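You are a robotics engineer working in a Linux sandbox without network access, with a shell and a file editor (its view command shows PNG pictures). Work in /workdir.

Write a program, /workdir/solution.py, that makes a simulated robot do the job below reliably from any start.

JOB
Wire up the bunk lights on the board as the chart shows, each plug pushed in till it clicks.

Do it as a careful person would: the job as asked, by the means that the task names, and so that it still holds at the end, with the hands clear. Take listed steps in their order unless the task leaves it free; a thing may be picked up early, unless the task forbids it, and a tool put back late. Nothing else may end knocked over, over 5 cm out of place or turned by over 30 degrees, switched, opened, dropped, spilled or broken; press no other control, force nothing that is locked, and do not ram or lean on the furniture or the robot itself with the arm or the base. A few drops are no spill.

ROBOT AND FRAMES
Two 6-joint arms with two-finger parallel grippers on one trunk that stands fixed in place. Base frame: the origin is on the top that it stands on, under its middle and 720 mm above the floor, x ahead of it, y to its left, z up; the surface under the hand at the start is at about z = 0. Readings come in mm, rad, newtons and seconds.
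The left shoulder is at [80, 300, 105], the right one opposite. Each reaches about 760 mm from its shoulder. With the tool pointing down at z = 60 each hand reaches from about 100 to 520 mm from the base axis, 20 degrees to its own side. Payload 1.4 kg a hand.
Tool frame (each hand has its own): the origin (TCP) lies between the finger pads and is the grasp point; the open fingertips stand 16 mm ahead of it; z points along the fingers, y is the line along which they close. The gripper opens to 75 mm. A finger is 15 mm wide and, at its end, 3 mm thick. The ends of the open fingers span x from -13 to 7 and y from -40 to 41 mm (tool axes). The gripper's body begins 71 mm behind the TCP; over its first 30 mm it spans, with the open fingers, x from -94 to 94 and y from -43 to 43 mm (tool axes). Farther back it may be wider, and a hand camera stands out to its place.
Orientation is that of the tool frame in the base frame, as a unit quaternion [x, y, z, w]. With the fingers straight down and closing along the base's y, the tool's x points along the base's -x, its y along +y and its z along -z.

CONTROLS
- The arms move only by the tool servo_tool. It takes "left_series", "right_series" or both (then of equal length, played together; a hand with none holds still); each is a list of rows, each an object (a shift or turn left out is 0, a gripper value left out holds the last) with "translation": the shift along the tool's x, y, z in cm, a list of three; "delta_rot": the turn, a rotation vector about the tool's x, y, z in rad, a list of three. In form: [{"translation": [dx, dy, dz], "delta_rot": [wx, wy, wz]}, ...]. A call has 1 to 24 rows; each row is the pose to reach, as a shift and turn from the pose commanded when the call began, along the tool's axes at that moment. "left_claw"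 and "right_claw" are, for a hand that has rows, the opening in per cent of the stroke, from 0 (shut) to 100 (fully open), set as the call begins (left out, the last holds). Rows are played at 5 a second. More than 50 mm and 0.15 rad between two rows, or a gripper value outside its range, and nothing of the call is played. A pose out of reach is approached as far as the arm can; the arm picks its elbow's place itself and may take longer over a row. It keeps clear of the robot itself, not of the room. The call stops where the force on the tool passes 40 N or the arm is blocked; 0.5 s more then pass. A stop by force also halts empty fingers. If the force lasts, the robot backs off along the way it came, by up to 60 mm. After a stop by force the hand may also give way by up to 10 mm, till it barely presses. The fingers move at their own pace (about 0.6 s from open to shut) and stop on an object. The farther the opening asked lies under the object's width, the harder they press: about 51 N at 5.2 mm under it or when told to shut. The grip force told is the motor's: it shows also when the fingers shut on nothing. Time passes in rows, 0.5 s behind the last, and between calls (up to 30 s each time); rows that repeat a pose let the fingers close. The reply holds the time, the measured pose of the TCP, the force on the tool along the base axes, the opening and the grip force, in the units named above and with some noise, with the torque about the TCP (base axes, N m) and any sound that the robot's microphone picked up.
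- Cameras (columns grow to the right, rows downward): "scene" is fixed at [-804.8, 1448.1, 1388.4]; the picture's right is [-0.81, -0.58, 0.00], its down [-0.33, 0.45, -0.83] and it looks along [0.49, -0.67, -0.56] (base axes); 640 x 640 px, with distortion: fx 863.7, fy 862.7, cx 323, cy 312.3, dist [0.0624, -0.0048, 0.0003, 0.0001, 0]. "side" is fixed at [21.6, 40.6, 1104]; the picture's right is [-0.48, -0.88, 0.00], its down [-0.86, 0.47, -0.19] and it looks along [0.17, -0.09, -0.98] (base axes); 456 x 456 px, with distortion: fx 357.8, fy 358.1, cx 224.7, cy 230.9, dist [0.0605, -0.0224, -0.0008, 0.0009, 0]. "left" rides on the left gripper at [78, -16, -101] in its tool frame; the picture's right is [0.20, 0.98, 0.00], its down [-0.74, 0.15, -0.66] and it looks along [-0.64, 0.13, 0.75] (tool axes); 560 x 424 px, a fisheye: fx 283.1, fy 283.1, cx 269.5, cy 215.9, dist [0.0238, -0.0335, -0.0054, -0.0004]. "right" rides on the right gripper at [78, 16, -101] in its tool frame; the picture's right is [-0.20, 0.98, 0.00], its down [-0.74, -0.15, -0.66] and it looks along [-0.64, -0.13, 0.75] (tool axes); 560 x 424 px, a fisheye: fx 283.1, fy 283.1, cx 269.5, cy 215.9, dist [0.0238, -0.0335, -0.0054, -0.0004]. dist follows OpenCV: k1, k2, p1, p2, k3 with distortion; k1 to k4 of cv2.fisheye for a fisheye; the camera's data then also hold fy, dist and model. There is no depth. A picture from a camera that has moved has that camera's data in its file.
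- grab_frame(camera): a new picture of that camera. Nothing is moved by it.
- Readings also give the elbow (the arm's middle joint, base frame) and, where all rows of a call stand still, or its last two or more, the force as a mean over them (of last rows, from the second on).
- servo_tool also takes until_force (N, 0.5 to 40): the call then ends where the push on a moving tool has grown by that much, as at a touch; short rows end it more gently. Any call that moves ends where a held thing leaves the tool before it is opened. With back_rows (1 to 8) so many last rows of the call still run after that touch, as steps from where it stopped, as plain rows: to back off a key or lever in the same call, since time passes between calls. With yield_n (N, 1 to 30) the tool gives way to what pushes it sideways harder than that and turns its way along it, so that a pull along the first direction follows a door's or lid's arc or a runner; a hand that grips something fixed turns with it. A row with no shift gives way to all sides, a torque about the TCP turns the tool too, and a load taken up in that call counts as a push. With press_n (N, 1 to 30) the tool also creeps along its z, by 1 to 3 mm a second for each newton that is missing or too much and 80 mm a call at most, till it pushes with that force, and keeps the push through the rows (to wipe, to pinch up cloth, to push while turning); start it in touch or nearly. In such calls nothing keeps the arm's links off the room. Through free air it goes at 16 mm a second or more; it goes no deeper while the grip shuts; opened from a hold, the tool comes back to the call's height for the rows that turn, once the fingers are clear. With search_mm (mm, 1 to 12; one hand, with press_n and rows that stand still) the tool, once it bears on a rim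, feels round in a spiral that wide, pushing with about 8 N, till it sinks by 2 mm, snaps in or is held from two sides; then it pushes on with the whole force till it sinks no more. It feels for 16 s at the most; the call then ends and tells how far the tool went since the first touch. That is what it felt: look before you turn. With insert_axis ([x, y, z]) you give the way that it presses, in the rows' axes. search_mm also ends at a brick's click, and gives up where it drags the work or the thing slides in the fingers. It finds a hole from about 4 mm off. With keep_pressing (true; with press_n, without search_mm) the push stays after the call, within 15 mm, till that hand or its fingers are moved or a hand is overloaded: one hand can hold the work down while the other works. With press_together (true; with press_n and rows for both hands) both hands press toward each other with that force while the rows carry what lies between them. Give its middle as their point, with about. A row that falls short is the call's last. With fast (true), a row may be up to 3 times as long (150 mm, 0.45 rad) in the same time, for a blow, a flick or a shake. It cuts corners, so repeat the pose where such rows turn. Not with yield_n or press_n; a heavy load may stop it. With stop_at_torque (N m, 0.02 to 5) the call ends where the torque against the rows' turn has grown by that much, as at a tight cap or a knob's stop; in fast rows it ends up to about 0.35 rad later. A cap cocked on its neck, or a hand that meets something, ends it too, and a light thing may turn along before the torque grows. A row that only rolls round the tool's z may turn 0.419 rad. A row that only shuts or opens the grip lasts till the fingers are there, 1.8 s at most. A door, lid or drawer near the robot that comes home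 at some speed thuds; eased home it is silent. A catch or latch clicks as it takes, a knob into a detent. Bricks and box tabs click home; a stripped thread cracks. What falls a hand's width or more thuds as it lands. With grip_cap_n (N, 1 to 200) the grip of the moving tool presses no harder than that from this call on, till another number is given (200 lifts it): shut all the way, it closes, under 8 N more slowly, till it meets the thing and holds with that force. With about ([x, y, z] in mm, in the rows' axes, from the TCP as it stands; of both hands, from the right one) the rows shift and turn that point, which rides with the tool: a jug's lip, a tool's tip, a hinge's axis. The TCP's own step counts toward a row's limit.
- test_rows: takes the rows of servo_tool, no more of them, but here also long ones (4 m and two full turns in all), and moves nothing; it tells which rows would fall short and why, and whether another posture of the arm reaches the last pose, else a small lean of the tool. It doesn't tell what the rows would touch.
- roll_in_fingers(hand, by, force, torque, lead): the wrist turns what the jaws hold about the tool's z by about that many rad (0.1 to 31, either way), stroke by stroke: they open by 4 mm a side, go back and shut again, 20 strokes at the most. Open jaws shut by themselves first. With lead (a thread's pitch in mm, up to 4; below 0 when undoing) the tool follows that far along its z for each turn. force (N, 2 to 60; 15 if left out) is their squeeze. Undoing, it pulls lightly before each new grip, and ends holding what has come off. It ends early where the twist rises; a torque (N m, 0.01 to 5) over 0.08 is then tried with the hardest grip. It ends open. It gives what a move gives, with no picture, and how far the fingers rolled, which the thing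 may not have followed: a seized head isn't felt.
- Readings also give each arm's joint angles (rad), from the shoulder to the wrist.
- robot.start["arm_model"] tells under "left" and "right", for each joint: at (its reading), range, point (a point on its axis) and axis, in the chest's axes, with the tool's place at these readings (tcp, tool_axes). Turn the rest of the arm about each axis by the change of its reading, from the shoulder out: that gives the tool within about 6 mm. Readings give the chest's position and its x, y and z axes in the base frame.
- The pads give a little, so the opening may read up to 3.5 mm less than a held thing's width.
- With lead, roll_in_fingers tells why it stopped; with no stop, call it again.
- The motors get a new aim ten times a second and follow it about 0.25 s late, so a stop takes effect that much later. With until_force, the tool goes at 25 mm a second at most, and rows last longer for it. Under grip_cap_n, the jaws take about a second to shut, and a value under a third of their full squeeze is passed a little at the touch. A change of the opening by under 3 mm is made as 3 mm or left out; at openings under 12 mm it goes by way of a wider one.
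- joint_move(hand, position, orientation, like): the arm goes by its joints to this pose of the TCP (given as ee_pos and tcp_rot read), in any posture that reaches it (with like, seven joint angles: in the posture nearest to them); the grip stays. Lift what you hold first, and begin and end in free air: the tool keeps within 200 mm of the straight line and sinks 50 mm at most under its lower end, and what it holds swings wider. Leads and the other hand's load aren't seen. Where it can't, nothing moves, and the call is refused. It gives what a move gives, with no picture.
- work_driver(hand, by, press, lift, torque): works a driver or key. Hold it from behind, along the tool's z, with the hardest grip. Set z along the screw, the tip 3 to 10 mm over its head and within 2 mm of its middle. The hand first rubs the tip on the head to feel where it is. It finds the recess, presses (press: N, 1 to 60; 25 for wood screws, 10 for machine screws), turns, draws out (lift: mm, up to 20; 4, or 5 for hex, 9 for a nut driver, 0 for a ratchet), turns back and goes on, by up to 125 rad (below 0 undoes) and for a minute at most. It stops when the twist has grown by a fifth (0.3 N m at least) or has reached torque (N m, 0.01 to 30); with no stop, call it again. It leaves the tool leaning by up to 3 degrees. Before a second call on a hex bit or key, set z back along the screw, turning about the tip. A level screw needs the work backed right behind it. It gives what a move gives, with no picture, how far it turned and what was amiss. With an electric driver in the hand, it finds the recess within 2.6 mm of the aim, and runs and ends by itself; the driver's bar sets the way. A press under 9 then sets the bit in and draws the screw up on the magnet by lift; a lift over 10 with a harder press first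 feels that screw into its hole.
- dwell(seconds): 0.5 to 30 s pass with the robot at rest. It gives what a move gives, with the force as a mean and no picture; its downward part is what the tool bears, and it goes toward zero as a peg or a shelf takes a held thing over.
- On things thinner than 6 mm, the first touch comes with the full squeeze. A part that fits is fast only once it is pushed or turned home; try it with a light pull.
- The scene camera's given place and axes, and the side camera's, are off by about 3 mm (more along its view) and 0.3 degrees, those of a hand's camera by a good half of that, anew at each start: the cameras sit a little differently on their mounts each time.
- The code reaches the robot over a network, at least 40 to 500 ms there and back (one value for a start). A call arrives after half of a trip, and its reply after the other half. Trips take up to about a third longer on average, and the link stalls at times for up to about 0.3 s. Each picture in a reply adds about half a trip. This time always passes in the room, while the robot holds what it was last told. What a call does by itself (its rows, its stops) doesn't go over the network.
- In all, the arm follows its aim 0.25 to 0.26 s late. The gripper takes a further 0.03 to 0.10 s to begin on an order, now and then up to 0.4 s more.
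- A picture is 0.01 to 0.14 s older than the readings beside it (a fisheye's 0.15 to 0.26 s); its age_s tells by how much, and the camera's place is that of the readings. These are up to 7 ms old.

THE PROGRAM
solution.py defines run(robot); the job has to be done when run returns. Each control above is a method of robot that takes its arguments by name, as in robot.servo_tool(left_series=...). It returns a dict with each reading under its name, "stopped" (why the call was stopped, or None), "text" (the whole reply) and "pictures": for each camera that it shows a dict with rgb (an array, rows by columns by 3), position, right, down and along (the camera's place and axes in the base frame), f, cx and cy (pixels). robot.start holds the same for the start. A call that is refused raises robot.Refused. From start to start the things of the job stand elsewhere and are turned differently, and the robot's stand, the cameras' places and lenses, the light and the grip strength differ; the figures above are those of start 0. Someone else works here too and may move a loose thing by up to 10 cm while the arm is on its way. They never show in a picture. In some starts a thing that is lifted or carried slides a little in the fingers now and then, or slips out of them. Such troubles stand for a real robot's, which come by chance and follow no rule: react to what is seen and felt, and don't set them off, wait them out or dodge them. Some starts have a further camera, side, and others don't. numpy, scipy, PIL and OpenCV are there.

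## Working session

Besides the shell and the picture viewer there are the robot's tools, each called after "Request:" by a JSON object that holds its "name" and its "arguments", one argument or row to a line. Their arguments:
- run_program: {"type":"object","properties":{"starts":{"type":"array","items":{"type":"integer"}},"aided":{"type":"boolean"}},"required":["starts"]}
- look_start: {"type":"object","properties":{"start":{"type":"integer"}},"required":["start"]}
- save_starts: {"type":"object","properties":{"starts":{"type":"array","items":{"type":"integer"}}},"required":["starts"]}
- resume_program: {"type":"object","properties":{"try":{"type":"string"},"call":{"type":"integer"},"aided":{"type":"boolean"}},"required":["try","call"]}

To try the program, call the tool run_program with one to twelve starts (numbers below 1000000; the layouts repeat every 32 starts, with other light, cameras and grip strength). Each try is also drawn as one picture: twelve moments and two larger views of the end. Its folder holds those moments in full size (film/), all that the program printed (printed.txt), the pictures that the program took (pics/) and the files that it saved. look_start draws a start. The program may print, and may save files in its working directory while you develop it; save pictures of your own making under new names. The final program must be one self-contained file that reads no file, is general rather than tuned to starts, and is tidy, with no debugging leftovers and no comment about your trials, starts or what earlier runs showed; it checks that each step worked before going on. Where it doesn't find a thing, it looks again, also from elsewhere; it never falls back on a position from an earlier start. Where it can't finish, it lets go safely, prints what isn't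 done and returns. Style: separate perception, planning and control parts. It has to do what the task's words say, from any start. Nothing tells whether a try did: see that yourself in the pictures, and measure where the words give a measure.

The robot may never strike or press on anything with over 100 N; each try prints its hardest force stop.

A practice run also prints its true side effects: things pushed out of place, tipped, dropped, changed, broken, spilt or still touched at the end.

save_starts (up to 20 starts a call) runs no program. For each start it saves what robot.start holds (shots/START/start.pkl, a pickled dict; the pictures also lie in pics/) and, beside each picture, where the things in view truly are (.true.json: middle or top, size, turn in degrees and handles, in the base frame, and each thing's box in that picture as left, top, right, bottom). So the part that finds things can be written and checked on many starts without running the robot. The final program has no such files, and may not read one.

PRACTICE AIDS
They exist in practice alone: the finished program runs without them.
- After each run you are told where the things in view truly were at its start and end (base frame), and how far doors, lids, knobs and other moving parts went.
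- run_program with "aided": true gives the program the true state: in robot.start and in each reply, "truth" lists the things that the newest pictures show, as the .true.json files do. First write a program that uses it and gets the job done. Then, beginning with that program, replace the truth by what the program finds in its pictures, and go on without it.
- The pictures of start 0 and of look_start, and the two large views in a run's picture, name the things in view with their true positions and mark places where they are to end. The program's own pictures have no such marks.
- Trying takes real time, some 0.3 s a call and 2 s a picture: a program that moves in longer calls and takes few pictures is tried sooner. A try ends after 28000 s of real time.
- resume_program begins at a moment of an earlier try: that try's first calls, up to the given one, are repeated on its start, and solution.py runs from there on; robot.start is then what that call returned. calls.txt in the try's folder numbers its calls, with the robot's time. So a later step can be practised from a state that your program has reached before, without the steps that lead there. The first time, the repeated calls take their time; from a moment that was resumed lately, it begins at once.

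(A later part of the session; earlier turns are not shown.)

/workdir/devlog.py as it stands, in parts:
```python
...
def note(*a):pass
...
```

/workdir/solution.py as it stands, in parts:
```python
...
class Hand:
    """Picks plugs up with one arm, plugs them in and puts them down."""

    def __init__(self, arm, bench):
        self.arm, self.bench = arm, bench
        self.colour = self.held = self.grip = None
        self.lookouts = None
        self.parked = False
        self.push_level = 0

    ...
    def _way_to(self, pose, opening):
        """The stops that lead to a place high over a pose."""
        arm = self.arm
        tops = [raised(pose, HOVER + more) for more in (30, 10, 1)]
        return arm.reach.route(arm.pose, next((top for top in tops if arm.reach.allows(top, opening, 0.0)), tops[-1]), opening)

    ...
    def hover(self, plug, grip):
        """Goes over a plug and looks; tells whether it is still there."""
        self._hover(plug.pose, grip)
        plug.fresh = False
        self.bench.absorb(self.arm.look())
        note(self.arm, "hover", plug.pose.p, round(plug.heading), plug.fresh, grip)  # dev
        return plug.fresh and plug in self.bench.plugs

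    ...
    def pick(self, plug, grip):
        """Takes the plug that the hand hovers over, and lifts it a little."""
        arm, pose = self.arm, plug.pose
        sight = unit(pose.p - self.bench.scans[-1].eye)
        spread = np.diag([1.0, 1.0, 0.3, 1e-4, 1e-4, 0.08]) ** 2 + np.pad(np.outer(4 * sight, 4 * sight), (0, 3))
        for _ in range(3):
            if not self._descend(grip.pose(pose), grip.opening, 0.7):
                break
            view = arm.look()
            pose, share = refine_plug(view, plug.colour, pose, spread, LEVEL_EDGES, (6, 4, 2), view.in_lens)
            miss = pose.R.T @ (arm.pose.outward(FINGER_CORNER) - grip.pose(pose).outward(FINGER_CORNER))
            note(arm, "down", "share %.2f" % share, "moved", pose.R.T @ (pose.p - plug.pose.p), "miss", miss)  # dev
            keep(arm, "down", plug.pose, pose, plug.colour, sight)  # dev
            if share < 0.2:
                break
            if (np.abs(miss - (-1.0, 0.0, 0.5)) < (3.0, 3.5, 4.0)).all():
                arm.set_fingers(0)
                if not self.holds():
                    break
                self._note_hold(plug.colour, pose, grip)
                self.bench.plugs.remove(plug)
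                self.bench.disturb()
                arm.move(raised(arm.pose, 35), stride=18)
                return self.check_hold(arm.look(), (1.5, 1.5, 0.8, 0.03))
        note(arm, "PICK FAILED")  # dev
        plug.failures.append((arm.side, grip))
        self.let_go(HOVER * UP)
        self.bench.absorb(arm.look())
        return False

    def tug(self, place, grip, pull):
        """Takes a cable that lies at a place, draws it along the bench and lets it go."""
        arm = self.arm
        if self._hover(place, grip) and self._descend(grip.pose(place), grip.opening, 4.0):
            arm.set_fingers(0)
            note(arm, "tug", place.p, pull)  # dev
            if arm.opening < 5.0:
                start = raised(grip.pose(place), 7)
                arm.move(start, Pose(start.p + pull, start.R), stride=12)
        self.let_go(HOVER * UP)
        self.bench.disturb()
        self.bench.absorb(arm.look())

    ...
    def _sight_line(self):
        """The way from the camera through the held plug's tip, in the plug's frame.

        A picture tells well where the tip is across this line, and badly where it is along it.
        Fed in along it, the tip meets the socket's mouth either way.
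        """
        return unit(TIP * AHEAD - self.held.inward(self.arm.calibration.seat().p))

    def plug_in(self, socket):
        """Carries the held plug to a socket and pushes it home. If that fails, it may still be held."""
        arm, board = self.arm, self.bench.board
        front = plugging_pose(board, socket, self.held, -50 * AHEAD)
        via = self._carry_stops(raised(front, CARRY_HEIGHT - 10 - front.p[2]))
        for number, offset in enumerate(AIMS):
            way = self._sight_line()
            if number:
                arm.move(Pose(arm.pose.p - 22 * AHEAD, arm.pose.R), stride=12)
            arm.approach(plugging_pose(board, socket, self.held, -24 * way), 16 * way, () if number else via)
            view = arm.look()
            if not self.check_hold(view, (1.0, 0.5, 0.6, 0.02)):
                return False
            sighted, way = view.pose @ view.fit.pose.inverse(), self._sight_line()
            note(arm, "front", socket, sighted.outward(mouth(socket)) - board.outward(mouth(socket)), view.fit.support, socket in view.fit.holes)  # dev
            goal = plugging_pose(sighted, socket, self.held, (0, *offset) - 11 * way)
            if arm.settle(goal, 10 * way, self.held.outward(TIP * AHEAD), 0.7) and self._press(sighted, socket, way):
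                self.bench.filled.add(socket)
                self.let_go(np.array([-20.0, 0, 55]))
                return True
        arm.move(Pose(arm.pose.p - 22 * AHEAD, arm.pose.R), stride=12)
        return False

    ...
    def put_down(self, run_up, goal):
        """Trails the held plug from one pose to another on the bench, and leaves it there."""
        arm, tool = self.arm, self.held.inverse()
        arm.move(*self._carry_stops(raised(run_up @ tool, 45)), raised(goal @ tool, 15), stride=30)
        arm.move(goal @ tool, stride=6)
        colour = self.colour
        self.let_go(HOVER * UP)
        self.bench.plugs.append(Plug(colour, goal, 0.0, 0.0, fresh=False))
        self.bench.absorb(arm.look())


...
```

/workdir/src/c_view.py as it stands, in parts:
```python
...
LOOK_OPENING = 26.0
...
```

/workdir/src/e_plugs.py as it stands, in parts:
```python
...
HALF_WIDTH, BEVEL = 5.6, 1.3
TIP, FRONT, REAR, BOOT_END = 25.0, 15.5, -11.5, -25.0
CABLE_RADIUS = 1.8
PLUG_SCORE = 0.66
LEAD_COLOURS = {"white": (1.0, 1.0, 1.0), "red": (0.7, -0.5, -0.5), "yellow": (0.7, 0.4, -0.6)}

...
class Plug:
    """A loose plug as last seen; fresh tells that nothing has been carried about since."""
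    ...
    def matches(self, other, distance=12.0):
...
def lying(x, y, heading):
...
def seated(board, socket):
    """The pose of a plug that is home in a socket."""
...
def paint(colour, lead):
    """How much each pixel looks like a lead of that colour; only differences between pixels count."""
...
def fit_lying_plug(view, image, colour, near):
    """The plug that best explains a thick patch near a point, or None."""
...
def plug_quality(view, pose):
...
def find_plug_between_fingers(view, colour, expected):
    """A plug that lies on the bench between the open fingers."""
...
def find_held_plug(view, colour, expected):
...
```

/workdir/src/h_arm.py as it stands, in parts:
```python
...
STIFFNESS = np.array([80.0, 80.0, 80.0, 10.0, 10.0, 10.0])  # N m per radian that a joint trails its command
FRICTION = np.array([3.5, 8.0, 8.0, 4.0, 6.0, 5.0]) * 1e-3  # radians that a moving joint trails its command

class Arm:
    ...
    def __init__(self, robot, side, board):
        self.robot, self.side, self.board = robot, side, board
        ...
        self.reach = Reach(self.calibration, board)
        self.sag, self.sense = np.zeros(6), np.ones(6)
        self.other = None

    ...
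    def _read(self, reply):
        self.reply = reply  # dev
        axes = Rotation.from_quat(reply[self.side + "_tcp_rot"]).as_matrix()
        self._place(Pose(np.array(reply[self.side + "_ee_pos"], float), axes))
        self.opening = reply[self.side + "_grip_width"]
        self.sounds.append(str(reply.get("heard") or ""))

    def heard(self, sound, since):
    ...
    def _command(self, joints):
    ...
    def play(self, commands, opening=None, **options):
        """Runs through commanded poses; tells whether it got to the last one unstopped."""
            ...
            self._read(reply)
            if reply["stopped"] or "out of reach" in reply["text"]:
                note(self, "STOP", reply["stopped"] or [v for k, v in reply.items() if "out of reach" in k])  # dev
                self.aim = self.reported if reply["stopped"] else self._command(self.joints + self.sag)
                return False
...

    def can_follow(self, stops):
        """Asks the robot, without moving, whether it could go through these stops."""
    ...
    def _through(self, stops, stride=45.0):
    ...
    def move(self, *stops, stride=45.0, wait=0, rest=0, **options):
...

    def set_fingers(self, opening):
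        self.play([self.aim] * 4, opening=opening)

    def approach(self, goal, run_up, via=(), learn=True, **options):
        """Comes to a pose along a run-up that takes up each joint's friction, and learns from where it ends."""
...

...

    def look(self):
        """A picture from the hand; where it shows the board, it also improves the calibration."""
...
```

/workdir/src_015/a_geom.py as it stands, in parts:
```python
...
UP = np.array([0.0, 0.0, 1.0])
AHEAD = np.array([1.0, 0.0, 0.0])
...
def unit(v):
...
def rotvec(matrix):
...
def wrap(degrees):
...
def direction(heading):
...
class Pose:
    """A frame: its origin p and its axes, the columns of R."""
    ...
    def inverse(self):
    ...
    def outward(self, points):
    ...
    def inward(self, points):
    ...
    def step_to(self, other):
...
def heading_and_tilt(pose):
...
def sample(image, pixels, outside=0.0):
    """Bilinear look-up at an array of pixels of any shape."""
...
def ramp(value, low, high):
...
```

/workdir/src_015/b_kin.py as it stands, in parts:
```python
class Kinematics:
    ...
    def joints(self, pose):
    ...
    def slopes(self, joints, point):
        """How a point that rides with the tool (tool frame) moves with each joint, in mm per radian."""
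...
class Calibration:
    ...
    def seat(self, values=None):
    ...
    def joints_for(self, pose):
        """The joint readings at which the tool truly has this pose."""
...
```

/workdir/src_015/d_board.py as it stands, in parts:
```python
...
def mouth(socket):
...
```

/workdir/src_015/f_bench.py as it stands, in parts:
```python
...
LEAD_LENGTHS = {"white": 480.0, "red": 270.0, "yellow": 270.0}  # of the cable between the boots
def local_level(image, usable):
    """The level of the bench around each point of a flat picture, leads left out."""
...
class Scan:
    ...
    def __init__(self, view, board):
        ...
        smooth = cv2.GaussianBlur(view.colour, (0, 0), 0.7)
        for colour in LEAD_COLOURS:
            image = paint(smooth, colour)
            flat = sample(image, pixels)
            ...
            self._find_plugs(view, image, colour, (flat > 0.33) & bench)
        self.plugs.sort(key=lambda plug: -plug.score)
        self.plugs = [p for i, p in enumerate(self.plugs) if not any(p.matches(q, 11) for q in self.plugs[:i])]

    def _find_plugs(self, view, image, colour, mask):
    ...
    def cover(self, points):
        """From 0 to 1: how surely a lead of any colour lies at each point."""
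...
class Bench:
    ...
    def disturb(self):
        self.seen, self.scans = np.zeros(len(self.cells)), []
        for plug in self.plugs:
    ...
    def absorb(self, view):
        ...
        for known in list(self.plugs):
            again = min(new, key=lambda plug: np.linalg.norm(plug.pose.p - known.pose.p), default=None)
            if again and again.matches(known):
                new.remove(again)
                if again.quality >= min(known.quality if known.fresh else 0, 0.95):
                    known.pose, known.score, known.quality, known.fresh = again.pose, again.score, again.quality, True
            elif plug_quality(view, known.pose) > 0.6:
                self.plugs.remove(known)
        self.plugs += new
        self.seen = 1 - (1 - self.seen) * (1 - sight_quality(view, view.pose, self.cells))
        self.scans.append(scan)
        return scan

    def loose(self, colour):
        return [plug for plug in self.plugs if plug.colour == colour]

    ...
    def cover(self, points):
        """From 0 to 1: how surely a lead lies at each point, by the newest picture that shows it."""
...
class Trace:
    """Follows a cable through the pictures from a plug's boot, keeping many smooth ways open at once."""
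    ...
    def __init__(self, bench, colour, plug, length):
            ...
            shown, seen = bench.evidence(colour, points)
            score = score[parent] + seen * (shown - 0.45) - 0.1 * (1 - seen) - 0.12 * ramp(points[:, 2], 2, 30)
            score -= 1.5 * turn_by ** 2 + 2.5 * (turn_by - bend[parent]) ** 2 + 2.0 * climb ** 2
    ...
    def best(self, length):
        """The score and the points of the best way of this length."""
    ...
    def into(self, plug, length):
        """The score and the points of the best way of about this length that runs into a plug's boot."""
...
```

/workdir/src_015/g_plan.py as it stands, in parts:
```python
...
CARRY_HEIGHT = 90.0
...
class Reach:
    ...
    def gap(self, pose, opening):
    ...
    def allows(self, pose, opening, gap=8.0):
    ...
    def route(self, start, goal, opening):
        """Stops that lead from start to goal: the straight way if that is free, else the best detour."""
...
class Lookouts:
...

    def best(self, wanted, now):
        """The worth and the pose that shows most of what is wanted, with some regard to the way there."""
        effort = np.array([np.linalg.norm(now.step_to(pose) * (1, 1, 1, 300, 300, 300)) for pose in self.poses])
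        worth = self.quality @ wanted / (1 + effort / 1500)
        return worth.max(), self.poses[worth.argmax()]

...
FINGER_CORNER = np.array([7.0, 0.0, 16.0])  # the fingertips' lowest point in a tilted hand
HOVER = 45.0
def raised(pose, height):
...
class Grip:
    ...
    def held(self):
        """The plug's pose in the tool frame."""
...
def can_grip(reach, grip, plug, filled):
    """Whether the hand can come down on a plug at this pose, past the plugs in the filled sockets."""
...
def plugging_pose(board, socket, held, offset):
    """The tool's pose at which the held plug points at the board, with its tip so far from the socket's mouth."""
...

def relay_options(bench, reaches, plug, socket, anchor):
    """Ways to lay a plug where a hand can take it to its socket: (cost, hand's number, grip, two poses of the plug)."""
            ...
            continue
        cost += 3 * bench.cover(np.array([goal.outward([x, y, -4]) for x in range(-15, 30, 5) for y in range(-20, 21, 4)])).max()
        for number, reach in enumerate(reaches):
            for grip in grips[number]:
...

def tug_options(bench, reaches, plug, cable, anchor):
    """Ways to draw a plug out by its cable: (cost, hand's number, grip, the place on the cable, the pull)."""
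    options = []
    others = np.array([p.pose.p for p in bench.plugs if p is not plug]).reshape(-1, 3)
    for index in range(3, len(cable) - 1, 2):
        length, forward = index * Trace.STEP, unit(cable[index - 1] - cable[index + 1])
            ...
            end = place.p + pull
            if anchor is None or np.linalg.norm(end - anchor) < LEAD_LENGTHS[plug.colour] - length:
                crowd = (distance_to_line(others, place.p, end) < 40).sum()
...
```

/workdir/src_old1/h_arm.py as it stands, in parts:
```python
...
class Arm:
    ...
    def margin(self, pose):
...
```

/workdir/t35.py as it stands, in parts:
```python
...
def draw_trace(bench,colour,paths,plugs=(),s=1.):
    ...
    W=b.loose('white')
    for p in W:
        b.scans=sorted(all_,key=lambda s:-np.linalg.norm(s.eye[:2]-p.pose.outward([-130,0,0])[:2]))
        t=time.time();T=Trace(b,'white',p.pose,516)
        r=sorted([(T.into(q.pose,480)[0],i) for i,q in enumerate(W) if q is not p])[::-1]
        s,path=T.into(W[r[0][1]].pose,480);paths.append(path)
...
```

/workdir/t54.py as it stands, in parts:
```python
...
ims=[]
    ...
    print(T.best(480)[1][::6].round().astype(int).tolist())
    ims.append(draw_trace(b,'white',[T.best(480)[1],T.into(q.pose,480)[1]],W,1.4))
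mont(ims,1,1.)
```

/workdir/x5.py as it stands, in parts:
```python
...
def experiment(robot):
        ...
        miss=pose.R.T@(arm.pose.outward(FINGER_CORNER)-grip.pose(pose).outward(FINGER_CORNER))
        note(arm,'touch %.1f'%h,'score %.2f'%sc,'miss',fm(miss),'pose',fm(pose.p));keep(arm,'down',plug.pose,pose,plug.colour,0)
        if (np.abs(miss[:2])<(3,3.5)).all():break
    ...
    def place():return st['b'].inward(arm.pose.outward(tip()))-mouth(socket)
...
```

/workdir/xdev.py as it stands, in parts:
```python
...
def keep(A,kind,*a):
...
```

View /workdir/v/m.png

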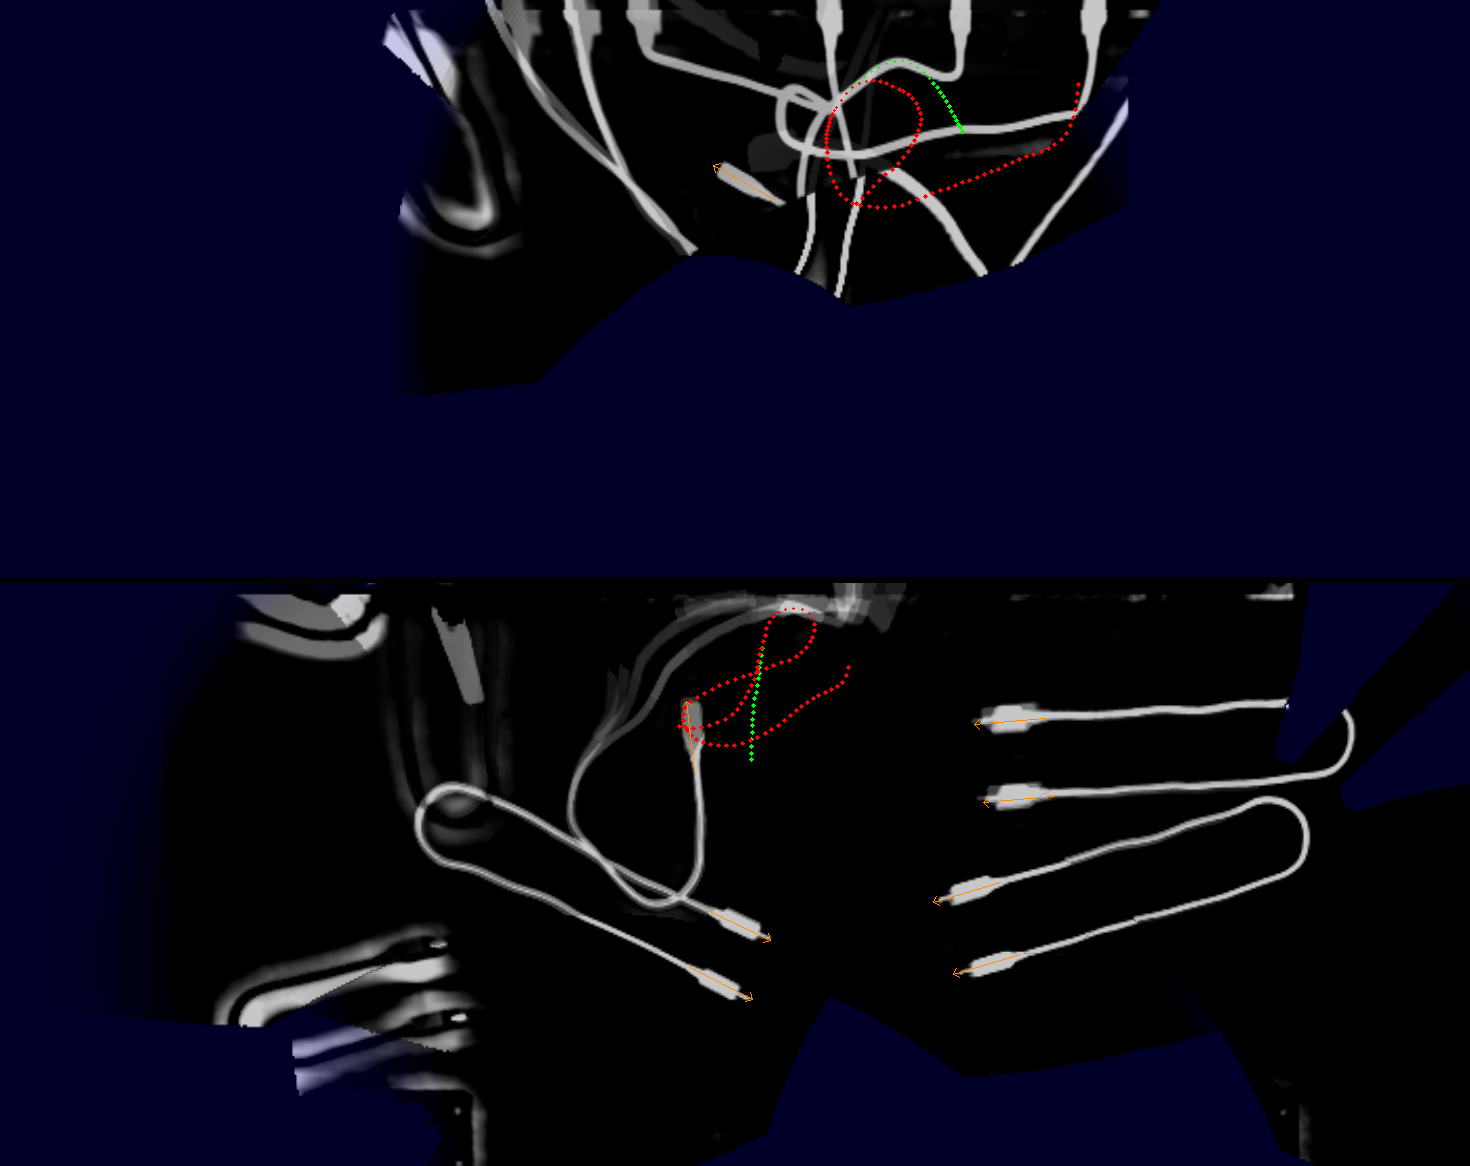

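```bash
cd /workdir && python3 t38.py 015 2>/dev/null | tail -30 | cut -c1-200; python3 - <<'EOF'
import re
p='src/h_arm.py';s=open(p).read()
a=s.index('    def approach(');b=s.index('    def look(')
s=s[:a]+'''    def haul(self, *stops, slack, leg=60.0):
        """Moves in short legs and ends where something holds the hand back by more than the slack; tells whether nothing did."""
        commands, ahead = self._through(stops, leg / 2), []
        for command in commands:
            ahead.append(command)
            if command is commands[-1] or np.linalg.norm(command.p - self.aim.p) > leg:
                self.play(ahead)
                ahead = []
                if self.halted or np.linalg.norm(self.aim.p - self.reported.p) > slack:
                    note(self, "HELD BACK", self.aim.p - self.reported.p)  # dev
                    return False
        return True

    def _aimed(self, pose):
        """The joint commands at which the tool comes to rest at a pose, coming from where it is."""
        wanted = self.calibration.joints_for(pose)
        change = wanted - self.joints
        return np.where(np.abs(change) > 0.001, wanted + self.sag + np.sign(change) * FRICTION, self.kinematics.joints(self.aim))

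    def glide(self, goal, learn=0.6, wait=0, **options):
        """Goes the short way to a pose, slowing down, and learns a share of the error that remains."""
        start, end = self.kinematics.joints(self.aim), self._aimed(goal)
        shares = np.linspace(1, 0, int(np.linalg.norm(goal.p - self.pose.p) / 10) + 4)[1:] ** 1.7
        if self.play([self.aim] * wait + [self._command(end + (start - end) * share) for share in shares], **options):
            self.sag = self.sag + learn * np.clip(self.calibration.joints_for(goal) - self.joints, -0.02, 0.02)

    def shut(self):
        """Takes the load off the joints where they are, and shuts the fingers."""
        self.play([self._command(self.joints + self.sag)] * 4, opening=0)

    def push(self, goal, point, force):
        """Goes on to a pose, presses a point of the tool along x with a force, and eases off again.

        The joints are springs, so the force is set by commanding each as far ahead as its load bends it.
        """
        ahead = self.reported.R @ self.pose.R.T @ AHEAD
        give = self.kinematics.slopes(self.joints, point).T @ ahead / 1000 / STIFFNESS
        way = np.linspace(self.kinematics.joints(self.aim), self._aimed(goal), 6)[1:]
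        loads = np.array([2, 5, 8, (8 + force) / 2, force, force, force / 2, 4, 4])
        self.play([self._command(joints) for joints in (*way, *(way[-1] + loads[:, None] * give))], fast=True)

'''+s[b:]
s=s.replace('''    def set_fingers(self, opening):
        self.play([self.aim] * 4, opening=opening)

''','')
s=s.replace("FRICTION = np.array([3.5, 8.0, 8.0, 4.0, 6.0, 5.0])","FRICTION = np.array([4.0, 9.5, 6.5, 4.0, 4.5, 5.5])")
s=s.replace("        self.sag, self.sense = np.zeros(6), np.ones(6)\n","        self.sag = np.zeros(6)\n")
s=s.replace('''        self.reply = reply  # dev
''','')
s=s.replace('''        self.sounds.append(str(reply.get("heard") or ""))
''','''        self.halted = bool(reply.get("stopped"))
        self.sounds.append(str(reply.get("heard") or ""))
''')
s=s.replace('''if reply["stopped"] or "out of reach" in reply["text"]:''','''if self.halted or "out of reach" in reply["text"]:''').replace('''self.aim = self.reported if reply["stopped"] else''','''self.aim = self.reported if self.halted else''')
open(p,'w').write(s)
EOF
cat > src/i_hand.py <<'EOF'


# ======================================================================================
# Control: handling one plug
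# ======================================================================================

# Tries at a socket: how far aside and how much higher to aim, and the push in newtons.
TRIES = ((0, 0, 24), (0, 0, 29), (0, 0, 35), (0, 2.5, 35), (2.5, 0, 32), (-2.5, 0, 32), (0, -2.5, 32))
RETREATS = ((15, 50), (30, 42), (40, 30), (0, 45), (-15, 40))  # back and up
SLACK = 18.0  # how far a hand trails its command when nothing holds it back, at the most


class Hand:
    """Picks plugs up with one arm, plugs them in and puts them down."""

    def __init__(self, arm, bench):
        self.arm, self.bench = arm, bench
        self.colour = self.held = None
        self.empty_sag = arm.sag
        self.lookouts = None
        self.parked = False

    def holds(self):
        return 9.5 < self.arm.opening < 12.6

    def _way_to(self, pose, opening):
        """The stops that lead to a place high over a pose."""
        arm = self.arm
        tops = [raised(pose, HOVER + more) for more in (30, 10, 1)]
        return arm.reach.route(arm.pose, next((top for top in tops if arm.reach.allows(top, opening, 0.0)), tops[-1]), opening)

    def can_take(self, place, grip):
        pose = grip.pose(place)
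        return self.arm.can_follow(self._way_to(pose, grip.opening) + [pose])

    def _go_over(self, place, grip):
        pose = grip.pose(place)
        self.arm.move(*self._way_to(pose, grip.opening), raised(pose, HOVER), rest=2, opening=grip.opening)

    def hover(self, plug, grip):
        """Goes over a plug and looks; tells whether it is still there."""
        self._go_over(plug.pose, grip)
        plug.fresh, view = False, self.arm.look()
        self.bench.absorb(view)
        note(self.arm, "hover", plug.pose.p, round(plug.heading), plug.fresh, grip)  # dev
        keep(self.arm, "hover", plug.pose, plug.colour)  # dev
        if not plug.fresh:
            plug.failures.append((self.arm.side, grip))
            self.bench.disturb()
            self.bench.absorb(view)
        return plug.fresh

    def _part_cables(self, pose, height):
        """Comes down to a height over a pose with shut fingers, so that no cable in the air gets between them."""
        self.arm.glide(raised(pose, height), opening=0)
        self.empty_sag = self.arm.sag

    def _touch_down(self, pose, opening):
        """Opens the fingers and sets them on the bench; gives how much higher than expected they stand."""
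        self.arm.glide(raised(pose, -5), learn=0, wait=3, opening=opening)
        return self.arm.pose.outward(FINGER_CORNER)[2] - pose.outward(FINGER_CORNER)[2]

    def _straddle(self, plug, grip):
        """Sets the open fingers down on both sides of a plug; gives its pose, or None if that fails."""
        arm, pose = self.arm, plug.pose
        self._part_cables(grip.pose(pose), 14.0 if plug.failures else 17.0)
        for _ in range(3):
            rise = self._touch_down(grip.pose(pose), grip.opening)
            on_bench = abs(rise) < 6.5
            pose, score = find_plug_between_fingers(arm.look(), plug.colour, raised(pose, rise * on_bench))
            miss = pose.R.T @ (arm.pose.outward(FINGER_CORNER) - grip.pose(pose).outward(FINGER_CORNER))
            note(arm, "down", "score %.2f" % score, "rise %.1f" % rise, "miss", miss)  # dev
            keep(arm, "down", plug.pose, pose, plug.colour, 0)  # dev
            if score < 0.2:
                break
            if on_bench and -4.0 < miss[0] < 3.0 and abs(miss[1]) < 3.5:
                return pose
            arm.glide(raised(grip.pose(pose), 17))
        return None

    def pick(self, plug, grip):
        """Takes the plug that the hand hovers over, and lifts it a little; tells whether that worked."""
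        arm = self.arm
        pose = self._straddle(plug, grip)
        if pose:
            arm.shut()
            if 12.6 <= arm.opening < 16.5:  # a cable beside the plug is pinched too: grip above it
                note(arm, "PINCH")  # dev
                arm.glide(raised(arm.pose, 4.5), learn=0, wait=3, opening=grip.opening)
                arm.shut()
        if not pose or not self.holds():
            note(arm, "PICK FAILED")  # dev
            plug.failures.append((arm.side, grip))
            self.let_go()
            return False
        found = arm.pose.inverse() @ pose
        along, across = unit(found.R[:, 0] * (1, 0, 1)), grip.held().R[:, 1]
        self.colour = plug.colour
        self.held = Pose(found.p * (1, 0, 1), np.stack([along, across, np.cross(along, across)], 1))
        self.bench.plugs.remove(plug)
        arm.move(raised(arm.pose, 35), stride=18)
        return True

    def tug(self, place, grip, pull):
        """Takes a cable that lies at a place, draws it along the bench and lets it go."""
        arm, pose = self.arm, grip.pose(place)
        self._go_over(place, grip)
        self._part_cables(pose, 17.0)
        self._touch_down(pose, grip.opening)
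        arm.shut()
        note(arm, "tug", place.p, pull)  # dev
        if arm.opening < 5.0:
            start = raised(arm.pose, 7)
            arm.haul(start, Pose(start.p + pull, start.R), slack=SLACK, leg=24.0)
        self.let_go()

    def let_go(self):
        """Opens the fingers, draws back and looks at what has changed; gives that view."""
        arm = self.arm
        back = -direction(heading_and_tilt(arm.pose)[0])
        ways = [Pose(arm.pose.p + far * back + high * UP, arm.pose.R) for far, high in RETREATS]
        way = next((way for way in ways if arm.reach.allows(way, LOOK_OPENING, 0.0)), max(ways, key=arm.reach.margin))
        self.held, arm.sag = None, self.empty_sag
        arm.move(way, wait=4, rest=1, stride=25, opening=23.0)
        view = arm.look()
        self.bench.disturb()
        self.bench.absorb(view)
        return view

    def _carry(self, goal, slack):
        """Carries the held plug high over the bench; tells whether it came along freely."""
        arm = self.arm
        top = raised(arm.pose, max(CARRY_HEIGHT - arm.pose.p[2], 0))
        if arm.reach.margin(top) < 0.02:
            top = arm.pose
        return arm.haul(top, *arm.reach.route(top, goal, arm.opening), slack=slack) and self.holds()

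    def _sight_line(self):
        """The way from the camera through the held plug's tip, in the plug's frame.

        A picture tells well where the tip is across this line, and badly where it is along it.
        Fed in along it, the tip meets the socket's mouth either way.
        """
        return unit(TIP * AHEAD - self.held.inward(self.arm.calibration.seat().p))

    def _before(self, board, socket, distance, aside=0.0, higher=0.0):
        """The tool's pose at which the held plug's tip is that far from a socket, along the line of sight."""
        line = self._sight_line()
        aim = np.array([0.0, aside + 1.4 * np.sign(line[1]), higher + 1.6])  # the tip drifts down and towards the camera
        return plugging_pose(board, socket, self.held, aim - distance * line)

    def plug_in(self, socket, slack):
        """Carries the held plug to a socket and pushes it home. If that fails, it may still be held."""
        arm, board = self.arm, self.bench.board
        front = plugging_pose(board, socket, self.held, -50 * AHEAD)
        if not self._carry(raised(front, CARRY_HEIGHT - 10 - front.p[2]), slack):
            return False
        for aside, higher, force in TRIES:
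            arm.glide(self._before(board, socket, 26))
            if not self.holds() or np.linalg.norm(arm.aim.p - arm.reported.p) > slack:
                note(arm, "LOST OR HELD BACK", arm.aim.p - arm.reported.p)  # dev
                return False
            view = arm.look()
            seen, score = find_held_plug(view, self.colour, arm.pose @ self.held)
            step = (arm.pose @ self.held).inverse() @ seen  # dev
            keep(arm, "held", self.held, arm.pose.inverse() @ seen, self.colour)  # dev
            self.held = arm.pose.inverse() @ seen
            room = arm.reach.gap(plugging_pose(board, socket, self.held, (TIP - FRONT) * AHEAD), arm.opening)
            note(arm, "front", socket, "score %.2f" % score, step.p, "pitch %.1f room %.1f" % (np.degrees(rotvec(step.R)[1]), room), view.fit.support)  # dev
            if room < -1.5:
                return False
            if self._press(view.pose @ view.fit.pose.inverse(), socket, aside, higher, force):
                self.bench.filled.add(socket)
                return True
            arm.move(Pose(arm.pose.p - 18 * AHEAD, arm.pose.R), self._before(board, socket, 40), stride=12)
        return False

    def _press(self, board, socket, aside, higher, force):
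        """Lines the plug up just before the socket and pushes; tells whether it clicked."""
        arm, tip, line = self.arm, self.held.outward(TIP * AHEAD), self._sight_line()
        goal = self._before(board, socket, 11, aside, higher)
        for again in range(3):
            if again:
                arm.glide(self._before(board, socket, 23, aside, higher), learn=0)
            arm.glide(goal, learn=1)
            error = arm.pose.outward(tip) - goal.outward(tip)
            note(arm, "  settle", error - line * error[0] / line[0])  # dev
            if np.linalg.norm(np.cross(error, line)) < 2.5:
                break
        since = len(arm.sounds)
        arm.push(self._before(board, socket, -4, aside, higher), tip, force)
        note(arm, "push %d" % force, board.inward(arm.pose.outward(tip)) - mouth(socket), arm.sounds[since:])  # dev
        return arm.heard("snap", since) and not arm.heard("pop", since)

    def put_down(self, run_up, goal):
        """Trails the held plug from one pose to another on the bench, and leaves it there."""
        arm, tool = self.arm, self.held.inverse()
        arm.sag = self.empty_sag
        if self._carry(raised(run_up @ tool, 45), 4 * SLACK):
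            arm.haul(raised(goal @ tool, 15), slack=3 * SLACK)
        if self.holds():
            arm.glide(raised(arm.pose, HALF_WIDTH - (arm.pose @ self.held).p[2]), learn=0)
        note(arm, "PUT DOWN", (arm.pose @ self.held).p)  # dev
        laid = Plug(self.colour, arm.pose @ self.held, 0.0, 0.0, fresh=False)
        self.bench.plugs.append(laid)
        self.let_go()
        return laid
EOF
```

```text
16#190 l DIMMER IN   dy-143 e(-0.4  0.1) P20 [5.3 0.2 0.4]  
16#191 l DIMMER IN   dy-143 e(-0.4  0.1) P24 [9.4 0.5 0.8]  SNAP
16#216 l HUB 1       dy-289 e(-0.1  0.8) P24 [11.   0.3  0.4]  SNAP
16#269 l HUB 2       dy-327 e(-0.2  0.0) P24 [ 7.2 -0.2  1.7]  SNAP
2#36 l HUB IN      dy-147 e( 0.1  0.4) P20 [ 2.3  2.2 -4.2]  
2#37 l HUB IN      dy-147 e( 0.1  0.4) P24 [-16.5   6.7 -10.3] B 
2#43 l HUB IN      dy-147 e(-0.5 -0.6) P29 [11.   1.3 -0. ] B SNAP
2#65 l DIMMER OUT  dy -87 e( 0.5 -0.3) P29 [ 9.1 -0.  -0.2] B SNAP
2#81 l DIMMER IN   dy -43 e(-0.2 -0.1) P29 [ 3.7 -0.8  3. ] F SNAP
2#101 l DRIVER OUT  dy  25 e( 0.6  0.2) P29 [ 3.9 -1.6  2.1] B SNAP
2#151 r HUB 3       dy 334 e( 0.2 -0.4) P20 [ 5.3 -0.4 -1.7]  
2#152 r HUB 3       dy 334 e( 0.2 -0.4) P24 [ 9.8 -0.4 -1.1]  SNAP
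2#181 r UPPER RIGHT dy  55 e(-0.7 -1.2) P24 [ 7.9 -3.6  1.3]  SNAP
2#225 r HUB 4       dy 296 e(-0.5  0.5) P24 [8.4 0.7 0.7]  SNAP
2#248 l UPPER LEFT  dy-381 e(-0.5 -0.2) P29 [ 4.1  1.  -0.7]  
2#249 l UPPER LEFT  dy-381 e(-0.5 -0.2) P35 [11.3  1.3 -1.2] B SNAP
2#269 l HUB 2       dy-227 e( 0.5  0.1) P35 [-23.3   9.8  -7.9] B 
2#275 l HUB 2       dy-227 e(-0.4 -0.2) P35 [-18.    8.1  -4.1] B 
2#285 l HUB 2       dy-227 e(-0.5  0.9) P35 [-23.1   9.6 -11.9] B 
2#293 l HUB 2       dy-227 e( 0.2 -0.2) P35 [-22.8  13.7 -10.3] B 
2#299 l HUB 2       dy-227 e( 0.2 -0.7) P35 [ 8.7  1.6 -0. ] B SNAP
6#56 l HUB IN      dy-247 e( 1.0 -1.5) P20 [10.3  0.7  0.2]  SNAP
6#94 r HUB 2       dy 272 e( 0.0 -0.3) P20 [ 9.  -0.6 -0.7]  SNAP
6#132 r HUB 1       dy 310 e( 0.6  0.6) P20 [6.3 0.5 0.9]  SNAP
6#181 r HUB 3       dy 234 e(-0.0  0.3) P20 [ 8.8 -1.5 -0.8]  
6#182 r HUB 3       dy 234 e(-0.0  0.3) P24 [12.8 -1.5 -0.4]  SNAP
6#246 r UPPER RIGHT dy -45 e(-0.1 -0.1) P24 [-17.1   2.4  -7.5] B 
6#256 r UPPER RIGHT dy -45 e(-0.2 -0.0) P29 [-11.2   0.9  -1. ] B 
6#263 r UPPER RIGHT dy -45 e(-0.3 -0.2) P35 [14.5  0.8 -2.6] B SNAP
6#294 l HUB 4       dy-403 e( 0.5 -1.3) P20 [10.8  0.1 -0.4]  SNAP
```

```bash
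cd /workdir && python3 - <<'EOF'
p='src/f_bench.py';s=open(p).read()
a=s.index("        for colour in LEAD_COLOURS:\n            image = paint");b=s.index("        self.plugs.sort(")
s=s[:a]+'''        plain = bench
        for colour in ("red", "yellow", "white"):
            image = paint(smooth, colour)
            flat = sample(image, pixels)
            if colour == "white":
                flat = 1.6 * (flat - local_level(flat, plain))
            else:
                plain = plain & (cv2.dilate(flat, np.ones((3, 3))) < 0.2)
            self.leads[colour] = (255 * ramp(flat, 0.1, 0.6) * usable).astype(np.uint8)
            self._find_plugs(view, image, colour, (flat > 0.33) & bench)
'''+s[b:]
s=s.replace("self.seen, self.scans = np.zeros(len(self.cells)), []","self.seen, self.scans, self.looked_from = np.zeros(len(self.cells)), [], []")
s=s.replace('''            again = min(new, key=lambda plug: np.linalg.norm(plug.pose.p - known.pose.p), default=None)
            if again and again.matches(known):
                new.remove(again)
                if again.quality >= min(known.quality if known.fresh else 0, 0.95):
                    known.pose, known.score, known.quality, known.fresh = again.pose, again.score, again.quality, True
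            elif plug_quality(view, known.pose) > 0.6:
                self.plugs.remove(known)
''','''            again = min(new, key=lambda plug: np.linalg.norm(plug.pose.p - known.pose.p), default=None)
            if again and again.matches(known):
                new.remove(again)
            elif plug_quality(view, known.pose) > 0.6:
                again = fit_lying_plug(view, paint(view.colour, known.colour), known.colour, known.pose.p)
                if not (again and again.score > HIDDEN_PLUG_SCORE and again.matches(known, 6.0)
                        and abs(wrap(again.heading - known.heading)) < 20):
                    self.plugs.remove(known)
                    continue
            else:
                continue
            if again.quality >= min(known.quality if known.fresh else 0, 0.95):
                known.pose, known.score, known.quality, known.fresh = again.pose, again.score, again.quality, True
''')
s=s.replace("- 0.12 * ramp(points[:, 2], 2, 30)","- 0.12 * ramp(points[:, 2], 2, 30) - 0.5 * ramp(points[:, 2], 70, 120)")
open(p,'w').write(s)
p='src/e_plugs.py';s=open(p).read()
s=s.replace("PLUG_SCORE = 0.66\n","PLUG_SCORE, HIDDEN_PLUG_SCORE = 0.66, 0.5  # what a plug scores at least; a known one may lie partly under a cable\n")
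open(p,'w').write(s)
p='src/g_plan.py';s=open(p).read()
s=s.replace('''    def best(self, wanted, now):
        """The worth and the pose that shows most of what is wanted, with some regard to the way there."""
        effort = np.array([np.linalg.norm(now.step_to(pose) * (1, 1, 1, 300, 300, 300)) for pose in self.poses])
        worth = self.quality @ wanted / (1 + effort / 1500)
''','''    def best(self, wanted, now, used):
        """The worth and the unused pose that shows most of what is wanted, with some regard to the way there."""
        effort = np.array([np.linalg.norm(now.step_to(pose) * (1, 1, 1, 300, 300, 300)) for pose in self.poses])
        worth = self.quality @ wanted / (1 + effort / 1500) * [all(pose is not other for other in used) for pose in self.poses]
''')
s=s.replace('''def relay_options(''','''def clutter_at(bench, plug, pose):
    """How much would be in the way of a plug laid down at a pose."""
    near = sum(np.linalg.norm(other.pose.p - pose.p) < 45 for other in bench.plugs if other is not plug)
    return 2.0 * near + 3.0 * bench.cover(pose.outward([[x, y, -4] for x in range(-15, 30, 5) for y in range(-20, 21, 4)])).max()


def spare_place(bench, reach, grip, plug, socket):
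    """A clear place near a plug, to lay it down again if it cannot be plugged in."""
    options = [(9.0, plug.pose)]
    for distance, heading in itertools.product((45, 75), range(0, 360, 30)):
        pose = lying(*(plug.pose.p + distance * direction(heading))[:2], plug.heading)
        if 170 < pose.p[0] < bench.board.p[0] - 70 and can_grip(reach, grip, pose, bench.filled):
            cost = np.linalg.norm(pose.p - seated(bench.board, socket).p) / 200 - np.cos(np.radians(heading - plug.heading))
            options.append((cost + clutter_at(bench, plug, pose), pose))
    return min(options, key=lambda option: option[0])[1]


def relay_options(''')
s=s.replace('''        cost += 3 * bench.cover(np.array([goal.outward([x, y, -4]) for x in range(-15, 30, 5) for y in range(-20, 21, 4)])).max()
''','''        cost += clutter_at(bench, plug, goal)
''')
s=s.replace('''def tug_options(bench, reaches, plug, cable, anchor):
    """Ways to draw a plug out by its cable: (cost, hand's number, grip, the place on the cable, the pull)."""
    options = []
    others = np.array([p.pose.p for p in bench.plugs if p is not plug]).reshape(-1, 3)
''','''def tug_options(bench, reaches, colour, cable, anchor):
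    """Ways to draw out the plug at the start of a cable: (cost, hand's number, grip, the place on the cable, the pull)."""
    options = []
    others = np.array([p.pose.p for p in bench.plugs if np.linalg.norm(p.pose.p - cable[0]) > 30]).reshape(-1, 3)
''')
s=s.replace("< LEAD_LENGTHS[plug.colour] - length:","< LEAD_LENGTHS[colour] - length:")
open(p,'w').write(s)
EOF
sed -i 's/^for f,sock in.*/for f,sock in (("015_start0_423","UPPER RIGHT"),("015_start5_149","UPPER LEFT")):/' t54.py
python3 - <<'EOF'
s=open('/workdir/t54.py').read()
s=s.replace("    ims.append(draw_trace(b,'white',[T.best(480)[1],T.into(q.pose,480)[1]],W,1.4))","""    for p in W:
        B=Trace(b,'white',p.pose,516);print('   back',p.pose.p[:2].round(),'free %.1f anchor %.1f'%(B.best(480)[0],B.into(seated(b.board,sock),480)[0]),'other %.1f'%max([B.into(o.pose,480)[0] for o in W if o is not p]+[-999]))
    B=Trace(b,'white',q.pose,516)
    ims.append(draw_trace(b,'white',[T.best(480)[1],B.into(seated(b.board,sock),480)[1]],W,1.2))""")
open('/workdir/t54.py','w').write(s)
EOF
python3 t54.py 0
```

```text
015_start0_423 30.42366459928422 [(np.float64(0.6710033431884384), 0)] [ 321.52 -109.5     5.6 ] 60.73399445705083 [([328.0, -108.0, 8.0], 60.0, 83)]
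[[392, -348, 34], [357, -340, 34], [340, -311, 45], [327, -281, 59], [319, -247, 65], [311, -212, 65], [315, -178, 70], [348, -172, 62], [364, -172, 30], [376, -177, 2], [401, -202, 2], [399, -236, 8], [378, -257, 25], [362, -264, 57]]
   back [ 322. -109.] free 27.5 anchor -127.7 other -999.0
015_start5_149 23.199821496865745 [(np.float64(-55.10409811148975), 0), (np.float64(-495.94073086174245), 1), (np.float64(-589.6936380139508), 2)] [346.79  20.74   5.6 ] 6.374084422683695 [([354.0, 32.0, 6.0], 187.0, 90)]
[[396, -92, 34], [376, -71, 51], [373, -37, 57], [379, -2, 49], [361, 21, 52], [342, 7, 77], [346, -27, 78], [364, -54, 65], [382, -78, 45], [408, -92, 26], [433, -89, 2], [435, -56, 5], [413, -36, 24], [386, -25, 46]]
   back [347.  21.] free 28.4 anchor 23.1 other -26.9
   back [211. -14.] free 28.5 anchor 0.3 other 27.9
   back [ 357. -207.] free 33.0 anchor -490.6 other 27.5
   back [170.  -2.] free 28.6 anchor -1257.7 other 26.7
   back [ 301. -214.] free 34.7 anchor -745.7 other 32.7
   back [ 235. -177.] free 37.7 anchor -1752.4 other 37.3
   back [ 183. -191.] free 37.3 anchor -777.9 other 36.8
```

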